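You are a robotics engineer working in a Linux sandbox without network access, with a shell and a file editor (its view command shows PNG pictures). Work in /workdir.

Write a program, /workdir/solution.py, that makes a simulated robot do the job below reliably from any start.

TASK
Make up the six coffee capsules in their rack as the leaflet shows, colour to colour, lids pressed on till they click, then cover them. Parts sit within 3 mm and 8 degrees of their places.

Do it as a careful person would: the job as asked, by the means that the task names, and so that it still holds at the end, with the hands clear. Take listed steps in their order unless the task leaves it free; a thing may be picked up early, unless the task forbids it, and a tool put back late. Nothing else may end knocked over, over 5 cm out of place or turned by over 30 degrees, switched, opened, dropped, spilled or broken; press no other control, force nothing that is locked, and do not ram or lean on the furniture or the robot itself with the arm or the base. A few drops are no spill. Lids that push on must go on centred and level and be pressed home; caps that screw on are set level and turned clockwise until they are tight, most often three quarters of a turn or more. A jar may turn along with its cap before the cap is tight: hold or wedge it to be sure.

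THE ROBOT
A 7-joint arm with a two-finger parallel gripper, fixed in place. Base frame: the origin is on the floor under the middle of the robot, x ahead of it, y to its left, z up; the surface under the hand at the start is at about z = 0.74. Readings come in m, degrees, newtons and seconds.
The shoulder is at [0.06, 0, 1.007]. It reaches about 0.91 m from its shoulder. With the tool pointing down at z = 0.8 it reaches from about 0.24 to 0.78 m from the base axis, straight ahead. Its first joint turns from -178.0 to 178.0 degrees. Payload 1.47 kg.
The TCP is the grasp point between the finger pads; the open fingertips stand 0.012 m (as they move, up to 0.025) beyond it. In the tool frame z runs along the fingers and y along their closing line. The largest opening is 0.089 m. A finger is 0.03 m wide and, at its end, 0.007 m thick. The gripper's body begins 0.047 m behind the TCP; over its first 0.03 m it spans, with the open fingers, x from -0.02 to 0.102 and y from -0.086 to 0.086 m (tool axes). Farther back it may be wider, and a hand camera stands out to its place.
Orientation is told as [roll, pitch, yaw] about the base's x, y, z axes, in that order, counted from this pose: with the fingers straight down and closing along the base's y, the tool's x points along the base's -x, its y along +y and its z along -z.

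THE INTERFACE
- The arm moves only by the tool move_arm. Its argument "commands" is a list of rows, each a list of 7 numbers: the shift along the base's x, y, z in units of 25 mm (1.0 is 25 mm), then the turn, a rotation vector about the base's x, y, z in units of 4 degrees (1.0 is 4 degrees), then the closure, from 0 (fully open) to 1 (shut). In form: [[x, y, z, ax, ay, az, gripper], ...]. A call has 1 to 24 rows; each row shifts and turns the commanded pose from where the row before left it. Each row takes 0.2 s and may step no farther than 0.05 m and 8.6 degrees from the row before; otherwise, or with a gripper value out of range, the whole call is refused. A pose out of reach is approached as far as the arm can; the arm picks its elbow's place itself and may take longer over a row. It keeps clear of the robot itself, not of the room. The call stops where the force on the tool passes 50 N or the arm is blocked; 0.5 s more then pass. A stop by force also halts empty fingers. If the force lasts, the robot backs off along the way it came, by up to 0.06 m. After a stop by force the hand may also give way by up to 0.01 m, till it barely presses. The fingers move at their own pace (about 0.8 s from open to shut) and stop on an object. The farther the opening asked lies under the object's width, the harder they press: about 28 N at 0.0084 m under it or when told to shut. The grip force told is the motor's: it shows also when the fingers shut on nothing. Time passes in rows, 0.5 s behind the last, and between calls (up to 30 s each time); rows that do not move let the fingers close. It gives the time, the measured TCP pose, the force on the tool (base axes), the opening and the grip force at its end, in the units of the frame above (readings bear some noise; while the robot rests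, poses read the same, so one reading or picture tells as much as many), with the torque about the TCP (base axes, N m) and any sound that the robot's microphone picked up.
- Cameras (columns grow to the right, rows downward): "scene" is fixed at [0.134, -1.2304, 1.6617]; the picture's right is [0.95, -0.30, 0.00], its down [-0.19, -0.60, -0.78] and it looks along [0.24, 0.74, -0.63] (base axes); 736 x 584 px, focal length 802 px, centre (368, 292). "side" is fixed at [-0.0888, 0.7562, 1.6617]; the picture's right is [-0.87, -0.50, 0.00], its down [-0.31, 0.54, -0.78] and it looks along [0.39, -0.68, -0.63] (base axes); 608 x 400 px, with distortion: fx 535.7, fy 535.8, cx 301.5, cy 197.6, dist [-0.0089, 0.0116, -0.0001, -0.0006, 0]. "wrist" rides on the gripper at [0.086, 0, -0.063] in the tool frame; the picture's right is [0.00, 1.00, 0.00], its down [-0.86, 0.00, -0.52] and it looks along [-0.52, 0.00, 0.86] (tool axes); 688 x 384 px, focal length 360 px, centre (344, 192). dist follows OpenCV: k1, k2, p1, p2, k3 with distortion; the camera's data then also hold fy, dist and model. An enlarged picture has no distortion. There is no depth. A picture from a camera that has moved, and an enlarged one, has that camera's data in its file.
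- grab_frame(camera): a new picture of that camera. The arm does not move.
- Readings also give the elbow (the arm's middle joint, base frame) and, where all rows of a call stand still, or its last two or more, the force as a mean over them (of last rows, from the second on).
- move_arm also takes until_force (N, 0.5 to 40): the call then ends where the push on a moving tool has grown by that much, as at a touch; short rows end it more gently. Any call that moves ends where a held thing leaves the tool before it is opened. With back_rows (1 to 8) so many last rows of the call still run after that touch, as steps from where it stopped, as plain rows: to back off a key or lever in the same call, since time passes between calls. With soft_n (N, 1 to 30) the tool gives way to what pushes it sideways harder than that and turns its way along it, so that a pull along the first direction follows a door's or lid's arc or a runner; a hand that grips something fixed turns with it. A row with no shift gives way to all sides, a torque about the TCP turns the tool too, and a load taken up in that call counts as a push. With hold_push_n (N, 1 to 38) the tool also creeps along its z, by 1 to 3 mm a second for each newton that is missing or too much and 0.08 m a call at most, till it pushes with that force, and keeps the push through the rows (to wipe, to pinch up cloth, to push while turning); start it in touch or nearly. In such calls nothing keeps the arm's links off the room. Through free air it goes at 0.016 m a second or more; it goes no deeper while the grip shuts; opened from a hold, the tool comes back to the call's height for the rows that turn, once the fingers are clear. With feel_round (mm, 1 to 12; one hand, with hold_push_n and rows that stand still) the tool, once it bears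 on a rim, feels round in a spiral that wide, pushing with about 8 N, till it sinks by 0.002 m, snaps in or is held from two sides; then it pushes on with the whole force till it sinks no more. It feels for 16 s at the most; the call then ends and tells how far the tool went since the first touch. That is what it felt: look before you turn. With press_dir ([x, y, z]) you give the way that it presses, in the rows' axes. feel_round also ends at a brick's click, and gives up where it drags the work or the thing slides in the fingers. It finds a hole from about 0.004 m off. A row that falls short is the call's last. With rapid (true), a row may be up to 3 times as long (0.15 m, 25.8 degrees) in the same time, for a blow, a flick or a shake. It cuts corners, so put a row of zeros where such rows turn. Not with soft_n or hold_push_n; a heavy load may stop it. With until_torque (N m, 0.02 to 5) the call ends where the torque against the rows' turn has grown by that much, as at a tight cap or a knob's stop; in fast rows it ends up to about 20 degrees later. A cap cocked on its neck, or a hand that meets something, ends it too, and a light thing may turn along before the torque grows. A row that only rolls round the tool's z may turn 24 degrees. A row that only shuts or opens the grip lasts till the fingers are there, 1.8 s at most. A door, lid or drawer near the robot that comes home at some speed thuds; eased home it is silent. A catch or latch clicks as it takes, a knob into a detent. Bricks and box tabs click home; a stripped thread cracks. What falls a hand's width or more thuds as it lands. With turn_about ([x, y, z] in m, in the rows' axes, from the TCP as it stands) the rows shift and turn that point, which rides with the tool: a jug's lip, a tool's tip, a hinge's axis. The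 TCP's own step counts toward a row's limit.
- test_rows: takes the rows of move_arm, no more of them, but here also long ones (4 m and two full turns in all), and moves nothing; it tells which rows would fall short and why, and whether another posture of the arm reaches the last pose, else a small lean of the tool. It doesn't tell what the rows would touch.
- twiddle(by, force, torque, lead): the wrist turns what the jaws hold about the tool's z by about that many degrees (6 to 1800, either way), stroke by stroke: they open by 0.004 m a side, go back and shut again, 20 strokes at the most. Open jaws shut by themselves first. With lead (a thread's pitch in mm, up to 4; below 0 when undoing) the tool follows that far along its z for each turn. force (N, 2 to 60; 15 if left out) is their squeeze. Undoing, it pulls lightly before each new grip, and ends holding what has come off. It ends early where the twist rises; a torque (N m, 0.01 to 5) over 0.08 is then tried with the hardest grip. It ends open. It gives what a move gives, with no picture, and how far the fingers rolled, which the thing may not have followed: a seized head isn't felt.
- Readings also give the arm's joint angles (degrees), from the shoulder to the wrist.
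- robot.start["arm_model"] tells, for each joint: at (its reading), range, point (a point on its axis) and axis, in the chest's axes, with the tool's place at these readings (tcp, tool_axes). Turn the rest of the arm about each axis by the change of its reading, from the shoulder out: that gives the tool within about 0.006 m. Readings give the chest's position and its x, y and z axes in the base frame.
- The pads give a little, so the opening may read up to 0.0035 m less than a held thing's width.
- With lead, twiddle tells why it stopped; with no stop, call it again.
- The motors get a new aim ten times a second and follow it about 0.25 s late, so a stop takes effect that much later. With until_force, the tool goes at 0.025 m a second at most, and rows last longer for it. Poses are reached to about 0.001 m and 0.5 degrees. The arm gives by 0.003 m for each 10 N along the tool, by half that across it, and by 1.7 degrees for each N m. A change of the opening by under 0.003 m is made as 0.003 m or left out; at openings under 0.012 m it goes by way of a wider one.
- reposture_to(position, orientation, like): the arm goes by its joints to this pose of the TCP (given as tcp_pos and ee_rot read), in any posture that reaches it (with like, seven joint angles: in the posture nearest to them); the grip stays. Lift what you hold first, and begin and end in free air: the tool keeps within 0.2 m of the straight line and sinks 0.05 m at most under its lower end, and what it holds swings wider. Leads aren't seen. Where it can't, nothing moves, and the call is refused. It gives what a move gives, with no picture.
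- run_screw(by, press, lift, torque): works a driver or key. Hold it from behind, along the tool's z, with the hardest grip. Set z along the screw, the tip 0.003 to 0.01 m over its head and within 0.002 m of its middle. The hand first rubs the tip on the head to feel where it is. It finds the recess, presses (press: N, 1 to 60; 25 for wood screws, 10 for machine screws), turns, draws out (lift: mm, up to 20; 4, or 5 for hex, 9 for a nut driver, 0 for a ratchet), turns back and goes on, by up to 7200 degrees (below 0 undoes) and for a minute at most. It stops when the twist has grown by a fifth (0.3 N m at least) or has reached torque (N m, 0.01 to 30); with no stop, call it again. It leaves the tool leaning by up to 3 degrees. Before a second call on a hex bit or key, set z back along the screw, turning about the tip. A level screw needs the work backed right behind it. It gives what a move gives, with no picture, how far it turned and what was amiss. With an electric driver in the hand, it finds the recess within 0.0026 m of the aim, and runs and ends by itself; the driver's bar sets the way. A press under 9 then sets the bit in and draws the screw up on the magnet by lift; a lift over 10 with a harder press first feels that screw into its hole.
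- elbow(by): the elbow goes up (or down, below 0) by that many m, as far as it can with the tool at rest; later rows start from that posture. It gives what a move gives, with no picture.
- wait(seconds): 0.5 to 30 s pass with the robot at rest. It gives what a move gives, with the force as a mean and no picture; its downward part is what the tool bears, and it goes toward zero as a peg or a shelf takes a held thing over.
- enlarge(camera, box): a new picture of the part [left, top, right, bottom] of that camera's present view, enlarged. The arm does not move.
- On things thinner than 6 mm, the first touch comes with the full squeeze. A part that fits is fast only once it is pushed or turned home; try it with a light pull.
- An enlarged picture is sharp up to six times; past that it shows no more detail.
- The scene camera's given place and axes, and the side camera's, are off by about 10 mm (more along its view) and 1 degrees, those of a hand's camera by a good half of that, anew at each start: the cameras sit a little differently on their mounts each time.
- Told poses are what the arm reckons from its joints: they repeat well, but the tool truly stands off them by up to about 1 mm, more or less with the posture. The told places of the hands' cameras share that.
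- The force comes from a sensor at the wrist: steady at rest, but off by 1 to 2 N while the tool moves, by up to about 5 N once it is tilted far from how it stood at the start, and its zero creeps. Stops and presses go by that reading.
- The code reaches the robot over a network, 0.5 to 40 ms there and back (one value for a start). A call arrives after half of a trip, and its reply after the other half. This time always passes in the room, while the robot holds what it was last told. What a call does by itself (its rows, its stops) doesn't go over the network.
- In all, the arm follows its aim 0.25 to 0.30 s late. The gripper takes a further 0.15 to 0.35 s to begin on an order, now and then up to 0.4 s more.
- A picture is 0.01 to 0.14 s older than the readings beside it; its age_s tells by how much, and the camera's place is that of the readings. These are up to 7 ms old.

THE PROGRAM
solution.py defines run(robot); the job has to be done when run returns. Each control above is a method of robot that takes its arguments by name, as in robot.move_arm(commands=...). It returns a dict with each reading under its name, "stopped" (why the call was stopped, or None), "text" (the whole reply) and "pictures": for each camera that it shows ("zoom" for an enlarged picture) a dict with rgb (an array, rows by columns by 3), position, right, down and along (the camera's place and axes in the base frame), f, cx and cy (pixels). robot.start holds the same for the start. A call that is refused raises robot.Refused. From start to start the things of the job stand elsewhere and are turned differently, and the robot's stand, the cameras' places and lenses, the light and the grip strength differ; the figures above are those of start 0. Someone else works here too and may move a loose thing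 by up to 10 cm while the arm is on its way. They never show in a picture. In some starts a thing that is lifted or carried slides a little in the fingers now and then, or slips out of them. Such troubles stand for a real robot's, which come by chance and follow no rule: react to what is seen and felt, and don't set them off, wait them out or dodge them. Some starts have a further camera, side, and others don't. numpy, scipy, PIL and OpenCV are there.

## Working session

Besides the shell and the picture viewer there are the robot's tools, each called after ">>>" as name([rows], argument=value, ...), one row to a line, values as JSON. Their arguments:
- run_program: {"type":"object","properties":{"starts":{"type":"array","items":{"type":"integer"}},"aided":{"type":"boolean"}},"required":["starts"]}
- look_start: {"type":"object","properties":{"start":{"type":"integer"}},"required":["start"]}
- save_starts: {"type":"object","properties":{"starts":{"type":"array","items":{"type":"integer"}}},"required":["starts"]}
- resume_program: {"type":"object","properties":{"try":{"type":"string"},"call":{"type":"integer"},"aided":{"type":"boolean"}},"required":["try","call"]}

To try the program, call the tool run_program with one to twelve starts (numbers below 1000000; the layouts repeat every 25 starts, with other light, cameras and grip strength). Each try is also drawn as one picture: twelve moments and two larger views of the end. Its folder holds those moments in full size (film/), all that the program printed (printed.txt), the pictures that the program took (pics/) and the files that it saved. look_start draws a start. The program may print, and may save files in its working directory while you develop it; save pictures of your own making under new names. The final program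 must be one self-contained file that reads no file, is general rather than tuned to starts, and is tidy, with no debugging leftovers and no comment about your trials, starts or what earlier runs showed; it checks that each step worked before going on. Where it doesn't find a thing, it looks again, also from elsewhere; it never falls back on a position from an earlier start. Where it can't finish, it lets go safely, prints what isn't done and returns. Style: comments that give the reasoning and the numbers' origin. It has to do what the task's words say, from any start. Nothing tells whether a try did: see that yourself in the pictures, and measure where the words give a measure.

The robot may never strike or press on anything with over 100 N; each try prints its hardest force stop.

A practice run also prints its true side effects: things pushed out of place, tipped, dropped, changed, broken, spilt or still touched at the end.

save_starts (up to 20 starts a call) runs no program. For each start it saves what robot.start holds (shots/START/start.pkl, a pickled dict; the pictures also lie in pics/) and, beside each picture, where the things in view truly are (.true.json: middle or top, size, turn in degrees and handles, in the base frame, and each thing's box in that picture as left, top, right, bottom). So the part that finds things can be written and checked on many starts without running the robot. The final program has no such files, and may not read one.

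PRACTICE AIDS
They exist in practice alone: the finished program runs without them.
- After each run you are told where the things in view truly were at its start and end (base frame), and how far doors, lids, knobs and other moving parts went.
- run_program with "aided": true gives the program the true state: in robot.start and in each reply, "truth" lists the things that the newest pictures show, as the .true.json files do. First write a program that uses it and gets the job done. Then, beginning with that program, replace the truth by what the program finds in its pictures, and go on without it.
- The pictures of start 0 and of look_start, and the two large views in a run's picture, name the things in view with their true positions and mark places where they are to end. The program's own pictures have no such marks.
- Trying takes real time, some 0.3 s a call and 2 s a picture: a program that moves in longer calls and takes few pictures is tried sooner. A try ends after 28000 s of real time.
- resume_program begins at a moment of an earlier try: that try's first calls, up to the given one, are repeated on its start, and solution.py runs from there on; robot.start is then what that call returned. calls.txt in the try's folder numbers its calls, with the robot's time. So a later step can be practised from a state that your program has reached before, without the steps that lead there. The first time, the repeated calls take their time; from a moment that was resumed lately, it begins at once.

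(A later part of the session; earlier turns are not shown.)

View /tmp/m0.png

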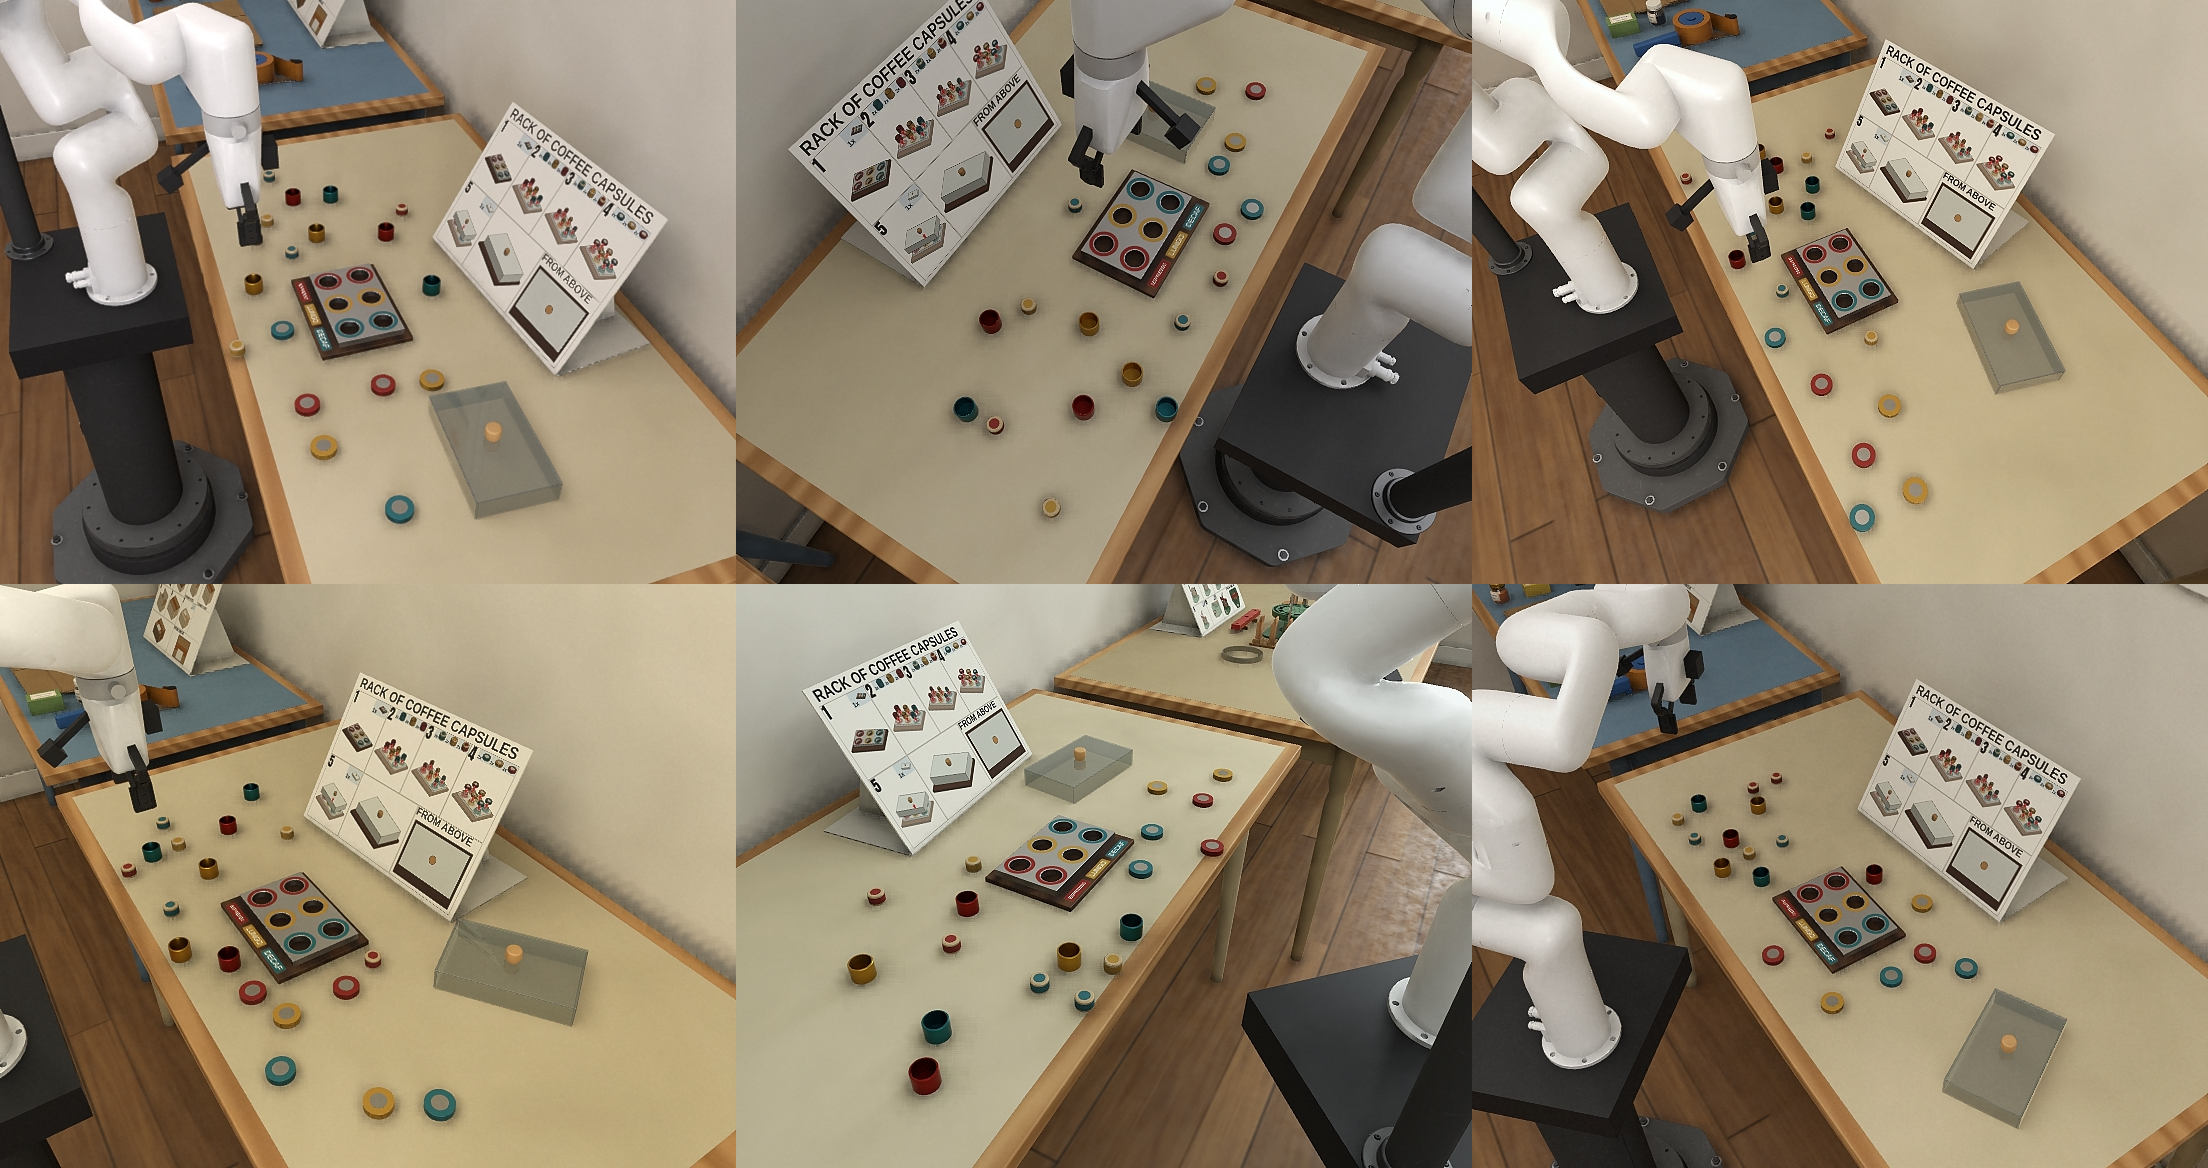

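View /tmp/m1.png

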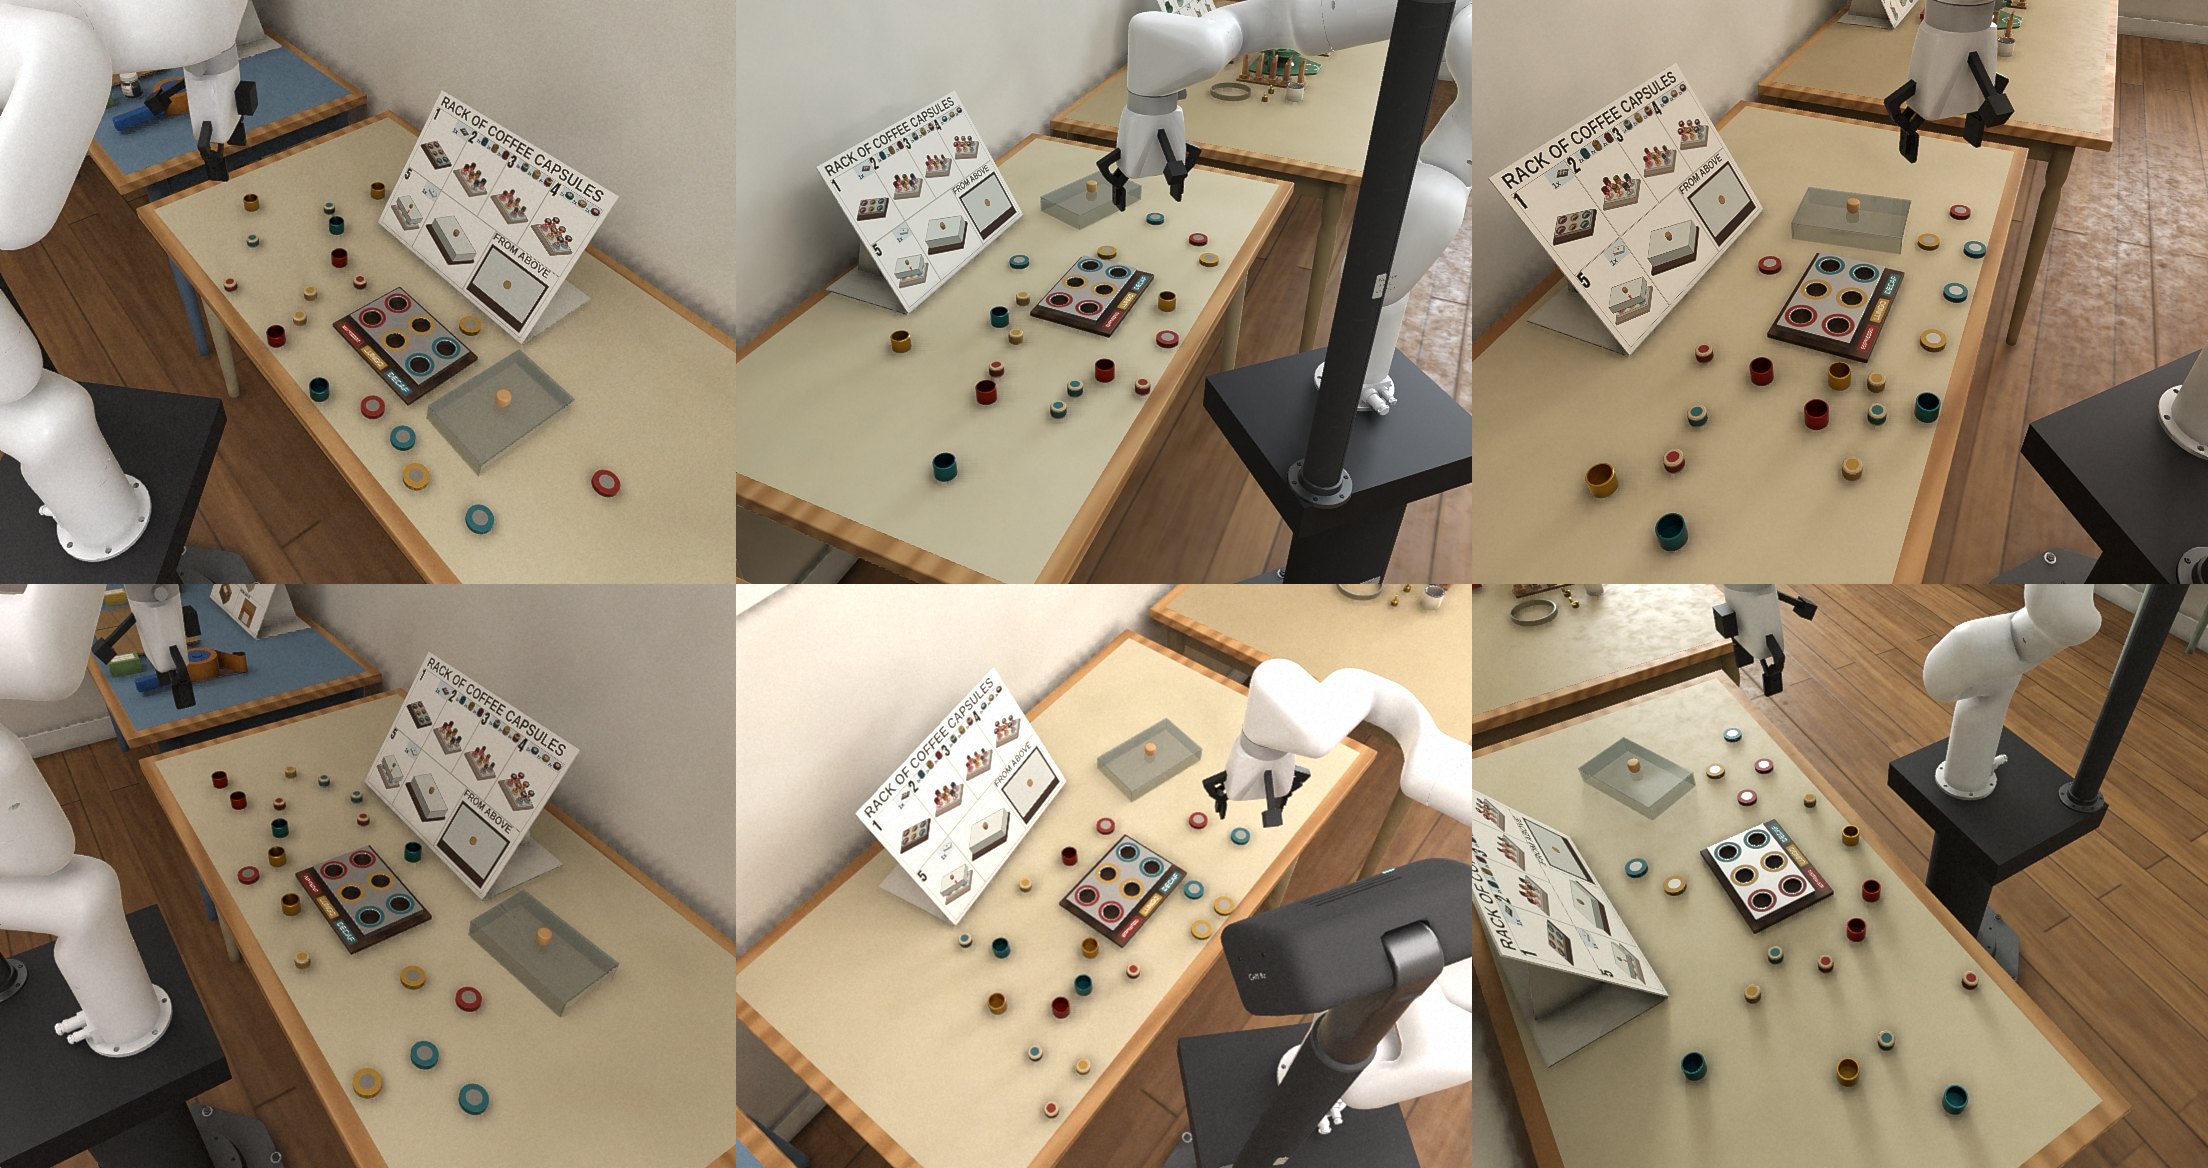

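```bash
cd /workdir; python3 - <<'E'
import pickle, json, numpy as np
for st in range(12):
    s=pickle.load(open(f'shots/{st}/start.pkl','rb'))
    print(st,s['tcp_pos'],s['ee_rot'],s['chest position'],s['joint angles'],s['finger_gap'])
    for c,p in s['pictures'].items():
        print('    ',c,p['rgb'].shape,p['position'],p['along'],p['f'],p['cx'],p['cy'],p.get('dist'))
    d=json.load(open(f'shots/{st}/pics/000_scene.true.json'))
    c=np.array([t['centre'] for t in d['things']]); print('    r',np.hypot(c[:,0],c[:,1]).min().round(3),np.hypot(c[:,0],c[:,1]).max().round(3), c.min(0),c.max(0), [ (t['centre'],t['yaw'],t['size']) for t in d['things'] if 'cover' in t['name']], set(tuple(t['size']) for t in d['things']))
E
cat > solution.py <<'E'
import numpy as np, pickle
from scipy.spatial.transform import Rotation as R
def run(robot):
    s=robot.start
    print(s['truth'] if 'truth' in s else None)
    r=robot.enlarge(camera='scene',box=[430,95,670,380])
    r=robot.enlarge(camera='scene',box=[470,120,590,240])
    r=robot.enlarge(camera='scene',box=[540,180,660,300])
    r=robot.enlarge(camera='scene',box=[430,190,550,310])
    r=robot.enlarge(camera='scene',box=[500,240,630,380])
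    r=robot.enlarge(camera='scene',box=[285,255,415,365])
    r=robot.enlarge(camera='scene',box=[225,210,345,310])
    r=robot.enlarge(camera='scene',box=[420,370,570,520])
    print(r.keys(), r['text'], {k:v for k,v in r['pictures']['zoom'].items() if k!='rgb'}, r['pictures']['zoom']['rgb'].shape)
    r=robot.move_arm(commands=[[1,0.3,-0.5,0,0,0,0]]*7)
    print(r['text'], r['pictures'].keys(), r.get('truth'))
    r=robot.move_arm(commands=[[0,0,0,0,-2,0,0]]*4)
    print(r['text'], r['pictures'].keys())
    r=robot.enlarge(camera='wrist',box=[172,96,516,288])
    print(r['text'], {k:v for k,v in r['pictures']['zoom'].items() if k!='rgb'}, r['pictures']['zoom']['rgb'].shape)
    r=robot.move_arm(commands=[[0,0,0,0,2,0,0]]*4)
    r=robot.grab_frame(camera='wrist')
    print(r['text'], r['pictures'].keys())
    r=robot.wait(seconds=0.5)
    print(r['text'], r['pictures'].keys())
E
```

```text
0 [0.2585, -0.2653, 1.0157] [-0.1, 0.0, 0.0] [-0.0001, 0.0001, 1.0071] [-52.7, -28.8, -0.4, 135.9, -0.3, 72.8, 127.0] 0.0889
     scene (584, 736, 3) [ 0.134  -1.2304  1.6617] [ 0.2357  0.7424 -0.6271] 802.3 368.0 292.0 None
     wrist (384, 688, 3) [ 0.1732 -0.2666  1.0791] [ 0.5185 -0.0021 -0.8551] 360.3 344.0 192.0 None
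     side (400, 608, 3) [-0.0888  0.7562  1.6617] [ 0.3881 -0.6767 -0.6256] 535.7 301.5 197.6 [-0.0089  0.0116 -0.0001 -0.0006  0.    ]
    r 0.301 0.782 [ 0.227 -0.569  0.745] [0.628 0.275 0.769] [([0.536, -0.569, 0.769], 87.0, [0.201, 0.125, 0.058])] {(0.033, 0.033, 0.026), (0.04, 0.04, 0.01), (0.025, 0.025, 0.019), (0.201, 0.125, 0.058)}
1 [0.4415, 0.0437, 1.0534] [0.0, 0.0, 0.0] [-0.0001, -0.0001, 1.0071] [83.4, -42.3, -55.1, 119.1, -33.5, 88.6, -142.4] 0.0887
     scene (584, 736, 3) [0.1785 0.4966 1.6659] [ 0.2337 -0.4014 -0.8856] 620.9 368.0 292.0 None
     wrist (384, 688, 3) [0.3564 0.0423 1.1171] [ 0.5178  0.0014 -0.8555] 360.3 344.0 192.0 None
     side (400, 608, 3) [-0.0026  0.9061  2.2674] [ 0.2433 -0.4703 -0.8483] 535.7 301.5 197.6 [-0.0089  0.0116 -0.0001 -0.0006  0.    ]
    r 0.275 0.633 [ 0.249 -0.451  0.745] [0.565 0.426 0.769] [([0.537, -0.283, 0.769], 179.0, [0.201, 0.125, 0.058])] {(0.033, 0.033, 0.026), (0.04, 0.04, 0.01), (0.025, 0.025, 0.019), (0.201, 0.125, 0.058)}
2 [0.3189, -0.2191, 0.9958] [-0.3, -0.1, 0.1] [-0.0001, 0.0, 1.007] [-46.0, -26.9, 5.0, 137.7, 2.3, 68.9, 137.6] 0.0887
     scene (584, 736, 3) [ 0.1837 -0.8006  1.6473] [ 0.2524  0.5092 -0.8228] 551.5 368.0 292.0 None
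     wrist (384, 688, 3) [ 0.2335 -0.2205  1.0593] [ 0.5175 -0.0023 -0.8557] 360.3 344.0 192.0 None
     side (400, 608, 3) [0.6809 0.3821 1.6471] [-0.2046 -0.5021 -0.8403] 380.4 301.5 197.6 [-0.0089  0.0116 -0.0001 -0.0006  0.    ]
    r 0.326 0.847 [ 0.303 -0.634  0.745] [0.7   0.22  0.769] [([0.7, -0.476, 0.769], 76.0, [0.201, 0.125, 0.058])] {(0.033, 0.033, 0.026), (0.04, 0.04, 0.01), (0.025, 0.025, 0.019), (0.201, 0.125, 0.058)}
3 [0.369, 0.1448, 0.9804] [0.1, 0.0, -0.1] [0.0, 0.0001, 1.0069] [56.6, -29.2, -27.3, 139.0, -13.9, 68.0, -142.3] 0.0888
     scene (584, 736, 3) [ 0.1881 -0.7696  1.4852] [ 0.4242  0.6646 -0.6151] 679.4 368.0 292.0 None
     wrist (384, 688, 3) [0.2835 0.1434 1.0442] [ 5.161e-01  2.000e-04 -8.565e-01] 360.3 344.0 192.0 None
     side (400, 608, 3) [0.0339 1.0266 1.6824] [ 0.3844 -0.6963 -0.6061] 535.7 301.5 197.6 [-0.0089  0.0116 -0.0001 -0.0006  0.    ]
    r 0.358 0.804 [ 0.354 -0.283  0.745] [0.753 0.41  0.769] [([0.753, -0.283, 0.769], 125.0, [0.201, 0.125, 0.058])] {(0.033, 0.033, 0.026), (0.04, 0.04, 0.01), (0.025, 0.025, 0.019), (0.201, 0.125, 0.058)}
4 [0.4608, -0.0453, 0.9807] [-0.1, 0.0, 0.1] [-0.0, 0.0001, 1.0071] [-93.0, -50.4, 66.0, 124.9, 45.0, 83.7, 135.9] 0.0888
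     scene (584, 736, 3) [-0.3527  0.567   1.3714] [ 0.7849 -0.2361 -0.5729] 654.4 368.0 292.0 None
     wrist (384, 688, 3) [ 0.3755 -0.0469  1.0444] [ 5.182e-01 -2.000e-04 -8.552e-01] 360.3 344.0 192.0 None
     side (400, 608, 3) [ 0.9905 -0.6787  1.5384] [-0.3709  0.7563 -0.5389] 535.7 301.5 197.6 [-0.0089  0.0116 -0.0001 -0.0006  0.    ]
    r 0.451 0.856 [0.138 0.074 0.745] [0.812 0.696 0.769] [([0.812, 0.272, 0.769], -52.0, [0.201, 0.125, 0.058])] {(0.033, 0.033, 0.026), (0.04, 0.04, 0.01), (0.025, 0.025, 0.019), (0.201, 0.125, 0.058)}
5 [0.0906, 0.4958, 1.0537] [0.0, 0.0, 0.0] [0.0, 0.0002, 1.0071] [84.9, 3.3, 1.6, 98.8, -0.1, 77.9, -93.5] 0.0888
     scene (584, 736, 3) [ 0.6426 -0.6577  1.8445] [-0.1506  0.6788 -0.7187] 802.3 368.0 292.0 None
     wrist (384, 688, 3) [0.0053 0.4942 1.1174] [ 0.5174  0.0012 -0.8558] 360.3 344.0 192.0 None
     side (400, 608, 3) [0.1917 0.9661 1.602 ] [ 0.1751 -0.5965 -0.7833] 364.0 301.5 197.6 [-0.0089  0.0116 -0.0001 -0.0006  0.    ]
    r 0.394 0.749 [0.024 0.095 0.745] [0.74  0.725 0.769] [([0.74, 0.095, 0.769], -108.0, [0.201, 0.125, 0.058])] {(0.033, 0.033, 0.026), (0.04, 0.04, 0.01), (0.025, 0.025, 0.019), (0.201, 0.125, 0.058)}
6 [0.1505, 0.4544, 1.0546] [0.0, 0.0, 0.1] [-0.0001, -0.0001, 1.0068] [76.5, -3.2, 2.1, 106.1, 0.1, 77.1, -101.4] 0.0887
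     scene (584, 736, 3) [ 0.4742 -0.3229  1.5995] [-0.0984  0.6824 -0.7244] 617.8 368.0 292.0 None
     wrist (384, 688, 3) [0.0651 0.453  1.1183] [ 0.5168 -0.0012 -0.8561] 360.3 344.0 192.0 None
     side (400, 608, 3) [ 0.5947 -0.9579  2.0004] [-0.1196  0.7605 -0.6383] 535.7 301.5 197.6 [-0.0089  0.0116 -0.0001 -0.0006  0.    ]
    r 0.406 0.873 [0.08  0.121 0.745] [0.773 0.8   0.769] [([0.616, 0.25, 0.769], -137.0, [0.201, 0.125, 0.058])] {(0.033, 0.033, 0.026), (0.04, 0.04, 0.01), (0.025, 0.025, 0.019), (0.201, 0.125, 0.058)}
7 [0.315, 0.2653, 1.0093] [0.0, -0.1, 0.1] [-0.0, -0.0, 1.007] [44.7, -21.2, 1.3, 131.0, 0.5, 70.1, -134.4] 0.0887
     scene (584, 736, 3) [-0.7264  0.7289  1.6006] [ 0.7815 -0.301  -0.5465] 802.3 368.0 292.0 None
     wrist (384, 688, 3) [0.2297 0.2636 1.0727] [ 0.5182  0.001  -0.8553] 360.3 344.0 192.0 None
     side (400, 608, 3) [ 0.4037 -0.5957  1.4273] [ 0.0609  0.8336 -0.549 ] 504.9 301.5 197.6 [-0.0089  0.0116 -0.0001 -0.0006  0.    ]
    r 0.36 0.822 [0.099 0.031 0.745] [0.8   0.673 0.769] [([0.8, 0.187, 0.769], 116.0, [0.201, 0.125, 0.058])] {(0.033, 0.033, 0.026), (0.04, 0.04, 0.01), (0.025, 0.025, 0.019), (0.201, 0.125, 0.058)}
8 [0.4105, 0.2388, 1.0425] [0.0, 0.0, 0.0] [-0.0, 0.0, 1.007] [39.8, -10.7, -5.0, 116.0, -1.0, 74.7, -144.8] 0.089
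     scene (584, 736, 3) [-0.2055  0.6984  1.4335] [ 0.6686 -0.3346 -0.6641] 634.7 368.0 292.0 None
     wrist (384, 688, 3) [0.3252 0.2374 1.106 ] [ 0.5178 -0.0014 -0.8555] 360.3 344.0 192.0 None
     side (400, 608, 3) [-0.8089  1.0217  1.7554] [ 0.7464 -0.3777 -0.548 ] 535.7 301.5 197.6 [-0.0089  0.0116 -0.0001 -0.0006  0.    ]
    r 0.408 0.807 [0.198 0.017 0.745] [0.67  0.745 0.769] [([0.67, 0.226, 0.769], 52.0, [0.201, 0.125, 0.058])] {(0.033, 0.033, 0.026), (0.04, 0.04, 0.01), (0.025, 0.025, 0.019), (0.201, 0.125, 0.058)}
9 [0.3089, 0.3558, 1.0538] [0.0, 0.0, 0.0] [0.0001, -0.0001, 1.007] [54.5, -8.8, 0.4, 112.2, 0.1, 76.6, -125.1] 0.0888
     scene (584, 736, 3) [ 0.1192 -0.619   1.5255] [ 0.354   0.6291 -0.6921] 611.5 368.0 292.0 None
     wrist (384, 688, 3) [0.2237 0.3542 1.1175] [ 0.516  -0.     -0.8565] 360.3 344.0 192.0 None
     side (400, 608, 3) [-0.1283 -1.1512  1.9925] [ 0.3714  0.6387 -0.6739] 535.7 301.5 197.6 [-0.0089  0.0116 -0.0001 -0.0006  0.    ]
    r 0.332 0.706 [ 0.33  -0.225  0.745] [0.67  0.506 0.769] [([0.67, -0.211, 0.769], -84.0, [0.201, 0.125, 0.058])] {(0.033, 0.033, 0.026), (0.04, 0.04, 0.01), (0.025, 0.025, 0.019), (0.201, 0.125, 0.058)}
10 [0.4393, 0.068, 1.031] [0.0, 0.0, 0.0] [-0.0, 0.0002, 1.007] [86.1, -41.9, -56.6, 122.5, -34.0, 84.9, -139.0] 0.0888
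     scene (584, 736, 3) [-0.2905  0.3825  1.971 ] [ 0.5359 -0.0571 -0.8424] 733.3 368.0 292.0 None
     wrist (384, 688, 3) [0.3539 0.0664 1.0946] [ 0.5177  0.0028 -0.8556] 360.3 344.0 192.0 None
     side (400, 608, 3) [-0.0191  0.922   1.9365] [ 0.341  -0.4684 -0.8151] 535.7 301.5 197.6 [-0.0089  0.0116 -0.0001 -0.0006  0.    ]
    r 0.408 0.828 [0.062 0.082 0.745] [0.81  0.589 0.769] [([0.81, 0.171, 0.769], -59.0, [0.201, 0.125, 0.058])] {(0.033, 0.033, 0.026), (0.04, 0.04, 0.01), (0.025, 0.025, 0.019), (0.201, 0.125, 0.058)}
11 [0.4408, -0.1422, 1.0443] [0.1, 0.0, 0.1] [0.0001, 0.0001, 1.007] [-103.5, -41.8, 60.9, 116.4, 35.7, 87.7, 128.0] 0.0888
     scene (584, 736, 3) [0.8174 0.6798 1.614 ] [-0.3502 -0.5332 -0.7701] 617.7 368.0 292.0 None
     wrist (384, 688, 3) [ 0.3554 -0.1441  1.1081] [ 0.5184  0.0031 -0.8551] 360.3 344.0 192.0 None
     side (400, 608, 3) [0.0353 0.5581 1.6142] [ 0.5237 -0.3909 -0.7569] 425.0 301.5 197.6 [-0.0089  0.0116 -0.0001 -0.0006  0.    ]
    r 0.358 0.841 [ 0.358 -0.354  0.745] [0.796 0.509 0.769] [([0.638, -0.354, 0.769], 113.0, [0.201, 0.125, 0.058])] {(0.033, 0.033, 0.026), (0.04, 0.04, 0.01), (0.025, 0.025, 0.019), (0.201, 0.125, 0.058)}
```

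>>> run_program(starts=[0], aided=true)

```text
start 0: the program ran to its end; ended at 6 s after 14 calls; force stops 0; side effects: none; picture: runs/002_start0/film.png
truly, at the start (base frame, m): red capsule cup middle [0.425, 0.173, 0.753], turned 86.0 degrees; red coffee pad middle [0.322, 0.054, 0.749], turned 12.0 degrees; red capsule cup middle [0.569, -0.007, 0.753], turned 32.0 degrees; red coffee pad middle [0.628, 0.064, 0.749], turned -147.0 degrees; gold capsule cup middle [0.438, 0.031, 0.753], turned -86.0 degrees; gold coffee pad middle [0.227, -0.245, 0.749], turned 164.0 degrees; gold capsule cup middle [0.287, -0.09, 0.753], turned -67.0 degrees; gold coffee pad middle [0.356, 0.109, 0.749], turned -95.0 degrees; teal capsule cup middle [0.503, 0.159, 0.753], turned -46.0 degrees; teal coffee pad middle [0.397, 0.275, 0.749], turned -163.0 degrees; teal capsule cup middle [0.593, -0.192, 0.753], turned 50.0 degrees; teal coffee pad middle [0.377, -0.012, 0.749], turned -59.0 degrees; clear cover middle [0.536, -0.569, 0.769], turned 87.0 degrees; red capsule lid middle [0.431, -0.394, 0.745], turned 23.0 degrees; red capsule lid middle [0.306, -0.398, 0.745], turned 90.0 degrees; gold capsule lid middle [0.308, -0.487, 0.745], turned -178.0 degrees
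truly, at the end (base frame, m): red capsule cup middle [0.425, 0.173, 0.753], turned 86.0 degrees; red coffee pad middle [0.322, 0.054, 0.749], turned 12.0 degrees; red capsule cup middle [0.569, -0.007, 0.753], turned 32.0 degrees; red coffee pad middle [0.628, 0.064, 0.749], turned -147.0 degrees; gold capsule cup middle [0.438, 0.031, 0.753], turned -86.0 degrees; gold coffee pad middle [0.227, -0.245, 0.749], turned 164.0 degrees; gold capsule cup middle [0.287, -0.09, 0.753], turned -67.0 degrees; gold coffee pad middle [0.356, 0.109, 0.749], turned -95.0 degrees; teal capsule cup middle [0.503, 0.159, 0.753], turned -46.0 degrees; teal coffee pad middle [0.397, 0.275, 0.749], turned -163.0 degrees; teal capsule cup middle [0.593, -0.192, 0.753], turned 50.0 degrees; teal coffee pad middle [0.377, -0.012, 0.749], turned -59.0 degrees; clear cover middle [0.536, -0.569, 0.769], turned 87.0 degrees; red capsule lid middle [0.431, -0.394, 0.745], turned 23.0 degrees; red capsule lid middle [0.306, -0.398, 0.745], turned 90.0 degrees; gold capsule lid middle [0.308, -0.487, 0.745], turned -178.0 degrees
 [0.74, 0.766]}, {'name': 'gold coffee pad', 'centre': [0.356, 0.109, 0.749], 'size': [0.025, 0.025, 0.019], 'yaw': -95.0, 'tilt': 0, 'foot_top_z': [0.74, 0.759]}, {'name': 'teal capsule cup', 'centre': [0.503, 0.159, 0.753], 'size': [0.033, 0.033, 0.026], 'yaw': -46.0, 'tilt': 0, 'foot_top_z': [0.74, 0.766]}, {'name': 'teal coffee pad', 'centre': [0.397, 0.275, 0.749], 'size': [0.025, 0.025, 0.019], 'yaw': -163.0, 'tilt': 0, 'foot_top_z': [0.74, 0.759]}, {'name': 'teal capsule cup', 'centre': [0.593, -0.192, 0.753], 'size': [0.033, 0.033, 0.026], 'yaw': 50.0, 'tilt': 0, 'foot_top_z': [0.74, 0.766]}, {'name': 'teal coffee pad', 'centre': [0.377, -0.012, 0.749], 'size':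 [0.025, 0.025, 0.019], 'yaw': -59.0, 'tilt': 0, 'foot_top_z': [0.74, 0.759]}, {'name': 'clear cover', 'centre': [0.536, -0.569, 0.769], 'size': [0.201, 0.125, 0.058], 'yaw': 87.0, 'tilt': 0, 'foot_top_z': [0.74, 0.798]}, {'name': 'red capsule lid', 'centre': [0.431, -0.394, 0.745], 'size': [0.04, 0.04, 0.01], 'yaw': 23.0, 'tilt': 0, 'foot_top_z': [0.74, 0.75]}, {'name': 'red capsule lid', 'centre': [0.306, -0.398, 0.745], 'size': [0.04, 0.04, 0.01], 'yaw': 90.0, 'tilt': 0, 'foot_top_z': [0.74, 0.75]}, {'name': 'gold capsule lid', 'centre': [0.308, -0.487, 0.745], 'size': [0.04, 0.04, 0.01], 'yaw': -178.0, 'tilt': 0, 'foot_top_z': [0.74, 0.75]}]
t: 3.6
tcp_pos: [0.4338, -0.2131, 0.9282]
ee_rot: [-0.3, -32.1, 0.4]
wrist_force: [-0.2, 0.2, -0.1]
ft_torque: [-0.03, -0.02, -0.02]
finger_gap: 0.0889
finger_force: 0.1
joint angles: [-33.8, -18.0, 1.0, 151.4, 43.4, 25.0, 110.6]
elbow: [0.0271, 0.023, 1.302]
joints allow a turn about the tool's z of: [70.0, -360.0]
chest position: [-0.0001, 0.0001, 1.0071]
chest axes: [[1.0, 0.0, 0.0], [0.0, 1.0, 0.0], [0.0, 0.0, 1.0]] dict_keys([])
2.00 times; it has an f, cx and cy of its own {'position': array([ 0.3277, -0.2147,  0.9369]), 'right': array([-0.0031,  1.    , -0.0055]), 'down': array([0.4492, 0.0063, 0.8934]), 'along': array([ 8.934e-01,  3.000e-04, -4.492e-01]), 'f': 720.6, 'cx': 344.0, 'cy': 192.0, 'age_s': 0.04} (384, 688, 3)
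taken dict_keys(['wrist'])
t: 6.0
tcp_pos: [0.4338, -0.213, 0.9277]
ee_rot: [0.0, 0.1, 0.0]
wrist_force: [0.0, 0.2, 0.0]
mean force: [0.02, 0.12, -0.02]
ft_torque: [-0.04, 0.0, 0.0]
finger_gap: 0.0889
finger_force: 0.1
joint angles: [-44.7, -4.9, 14.8, 129.0, 1.5, 55.9, 149.2]
elbow: [0.0871, -0.008, 1.303]
chest position: [-0.0001, 0.0001, 1.0071]
chest axes: [[1.0, 0.0, 0.0], [0.0, 1.0, 0.0], [0.0, 0.0, 1.0]] dict_keys([])
```

```bash
cd /workdir; ls -R runs/002_start0; cat runs/002_start0/calls.txt; cut -c1-600 runs/002_start0/printed.txt; python3 - <<'E'
from PIL import Image
import glob
fs=sorted(glob.glob('/workdir/runs/002_start0/pics/*zoom.png'))
print([(f,Image.open(f).size) for f in fs])
E
```

```text
runs/002_start0:
calls.txt
film
film.png
pics
printed.txt
solution.py

runs/002_start0/film:
00_0s.png
01_0s.png
02_0s.png
03_6s.png
04_6s.png
05_6s.png
06_6s.png
07_6s.png
08_6s.png
09_6s.png
10_6s.png
11_6s.png

runs/002_start0/pics:
000_scene.json
000_scene.png
000_side.json
000_side.png
000_wrist.json
000_wrist.png
001_zoom.json
001_zoom.png
002_zoom.json
002_zoom.png
003_zoom.json
003_zoom.png
004_zoom.json
004_zoom.png
005_zoom.json
005_zoom.png
006_zoom.json
006_zoom.png
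007_zoom.json
007_zoom.png
008_zoom.json
008_zoom.png
011_zoom.json
011_zoom.png
013_wrist.json
013_wrist.png
1 0.1 s enlarge
2 0.1 s enlarge
3 0.1 s enlarge
4 0.1 s enlarge
5 0.1 s enlarge
6 0.1 s enlarge
7 0.1 s enlarge
8 0.2 s enlarge
9 2.3 s move_arm
10 3.6 s move_arm
11 3.6 s enlarge
12 5.0 s move_arm
13 5.0 s grab_frame
14 6.0 s wait
[{'name': 'red capsule cup', 'centre': [0.425, 0.173, 0.753], 'size': [0.033, 0.033, 0.026], 'yaw': 86.0, 'tilt': 0, 'foot_top_z': [0.74, 0.766]}, {'name': 'red coffee pad', 'centre': [0.322, 0.054, 0.749], 'size': [0.025, 0.025, 0.019], 'yaw': 12.0, 'tilt': 0, 'foot_top_z': [0.74, 0.759]}, {'name': 'red capsule cup', 'centre': [0.569, -0.007, 0.753], 'size': [0.033, 0.033, 0.026], 'yaw': 32.0, 'tilt': 0, 'foot_top_z': [0.74, 0.766]}, {'name': 'red coffee pad', 'centre': [0.628, 0.064, 0.749], 'size': [0.025, 0.025, 0.019], 'yaw': -147.0, 'tilt': 0, 'foot_top_z': [0.74, 0.759]}, {'name': 'gold
dict_keys(['stopped', 'text', '3.89 times; it has an f, cx and cy of its own', 'truth', 'pictures']) 3.89 times; it has an f, cx and cy of its own {'position': array([ 0.134 , -1.2304,  1.6617]), 'right': array([ 0.9531, -0.3026,  0.    ]), 'down': array([-0.1898, -0.5977, -0.779 ]), 'along': array([ 0.2357,  0.7424, -0.6271]), 'f': 3123.5, 'cx': -126.5, 'cy': -303.7, 'age_s': 0.037} (584, 736, 3)
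t: 2.3
tcp_pos: [0.4338, -0.2128, 0.9274]
ee_rot: [-0.1, 0.0, 0.1]
wrist_force: [0.1, 0.2, 0.0]
ft_torque: [-0.04, 0.03, 0.01]
finger_gap: 0.0889
finger_force: 0.1
joint angles: [-44.5, -5.1, 14.5, 129.3, 1.5, 55.6, 149.1]
elbow: [0.0868, -0.008, 1.3032]
joints allow a turn about the tool's z of: [20.0, -320.0]
chest position: [-0.0001, 0.0001, 1.0071]
chest axes: [[1.0, 0.0, 0.0], [0.0, 1.0, 0.0], [0.0, 0.0, 1.0]] dict_keys([]) [{'name': 'red capsule cup', 'centre': [0.425, 0.173, 0.753], 'size': [0.033, 0.033, 0.026], 'yaw': 86.0, 'tilt': 0, 'foot_top_z': [0.74, 0.766]}, {'name': 'red coffee pad', 'centre': [0.322, 0.054, 0.749], 'size': [0.025, 0.025, 0.019], 'yaw': 12.0, 'tilt': 0, 'foot_top_z': [0.74, 0.759]}, {'name': 'red capsule cup', 'centre': [0.569, -0.007, 0.753], 'size': [0.033, 0.033, 0.026], 'yaw': 32.0, 'tilt': 0, 'foot_top_z': [0.74, 0.766]}, {'name': 'red coffee pad', 'centre': [0.628, 0.064, 0.749], 'size': [0.025, 0.025, 
t: 3.6
tcp_pos: [0.4338, -0.2131, 0.9282]
ee_rot: [-0.3, -32.1, 0.4]
wrist_force: [-0.2, 0.2, -0.1]
ft_torque: [-0.03, -0.02, -0.02]
finger_gap: 0.0889
finger_force: 0.1
joint angles: [-33.8, -18.0, 1.0, 151.4, 43.4, 25.0, 110.6]
elbow: [0.0271, 0.023, 1.302]
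joints allow a turn about the tool's z of: [70.0, -360.0]
chest position: [-0.0001, 0.0001, 1.0071]
chest axes: [[1.0, 0.0, 0.0], [0.0, 1.0, 0.0], [0.0, 0.0, 1.0]] dict_keys([])
2.00 times; it has an f, cx and cy of its own {'position': array([ 0.3277, -0.2147,  0.9369]), 'right': array([-0.0031,  1.    , -0.0055]), 'down': array([0.4492, 0.0063, 0.8934]), 'along': array([ 8.934e-01,  3.000e-04, -4.492e-01]), 'f': 720.6, 'cx': 344.0, 'cy': 192.0, 'age_s': 0.04} (384, 688, 3)
taken dict_keys(['wrist'])
t: 6.0
tcp_pos: [0.4338, -0.213, 0.9277]
ee_rot: [0.0, 0.1, 0.0]
wrist_force: [0.0, 0.2, 0.0]
mean force: [0.02, 0.12, -0.02]
ft_torque: [-0.04, 0.0, 0.0]
finger_gap: 0.0889
finger_force: 0.1
joint angles: [-44.7, -4.9, 14.8, 129.0, 1.5, 55.9, 149.2]
elbow: [0.0871, -0.008, 1.303]
chest position: [-0.0001, 0.0001, 1.0071]
chest axes: [[1.0, 0.0, 0.0], [0.0, 1.0, 0.0], [0.0, 0.0, 1.0]] dict_keys([])
[('/workdir/runs/002_start0/pics/001_zoom.png', (736, 584)), ('/workdir/runs/002_start0/pics/002_zoom.png', (736, 584)), ('/workdir/runs/002_start0/pics/003_zoom.png', (736, 584)), ('/workdir/runs/002_start0/pics/004_zoom.png', (736, 584)), ('/workdir/runs/002_start0/pics/005_zoom.png', (736, 584)), ('/workdir/runs/002_start0/pics/006_zoom.png', (736, 584)), ('/workdir/runs/002_start0/pics/007_zoom.png', (736, 584)), ('/workdir/runs/002_start0/pics/008_zoom.png', (736, 584)), ('/workdir/runs/002_start0/pics/011_zoom.png', (688, 384))]
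```

```bash
cd /workdir; cat > mont.py <<'E'
import sys
from PIL import Image
out=sys.argv[1]; n=int(sys.argv[2]); fs=sys.argv[3:]
ims=[Image.open(f).convert('RGB') for f in fs]
w=max(i.size[0] for i in ims); h=max(i.size[1] for i in ims)
W=Image.new('RGB',(w*n,h*((len(ims)+n-1)//n)))
for k,i in enumerate(ims): W.paste(i,((k%n)*w,(k//n)*h))
W.save(out)
E
p=runs/002_start0/pics; python3 mont.py /tmp/a.png 2 $p/00[2-5]_zoom.png;  python3 mont.py /tmp/b.png 2 $p/00[6-8]_zoom.png $p/013_wrist.png
```

```text
(no output)
```

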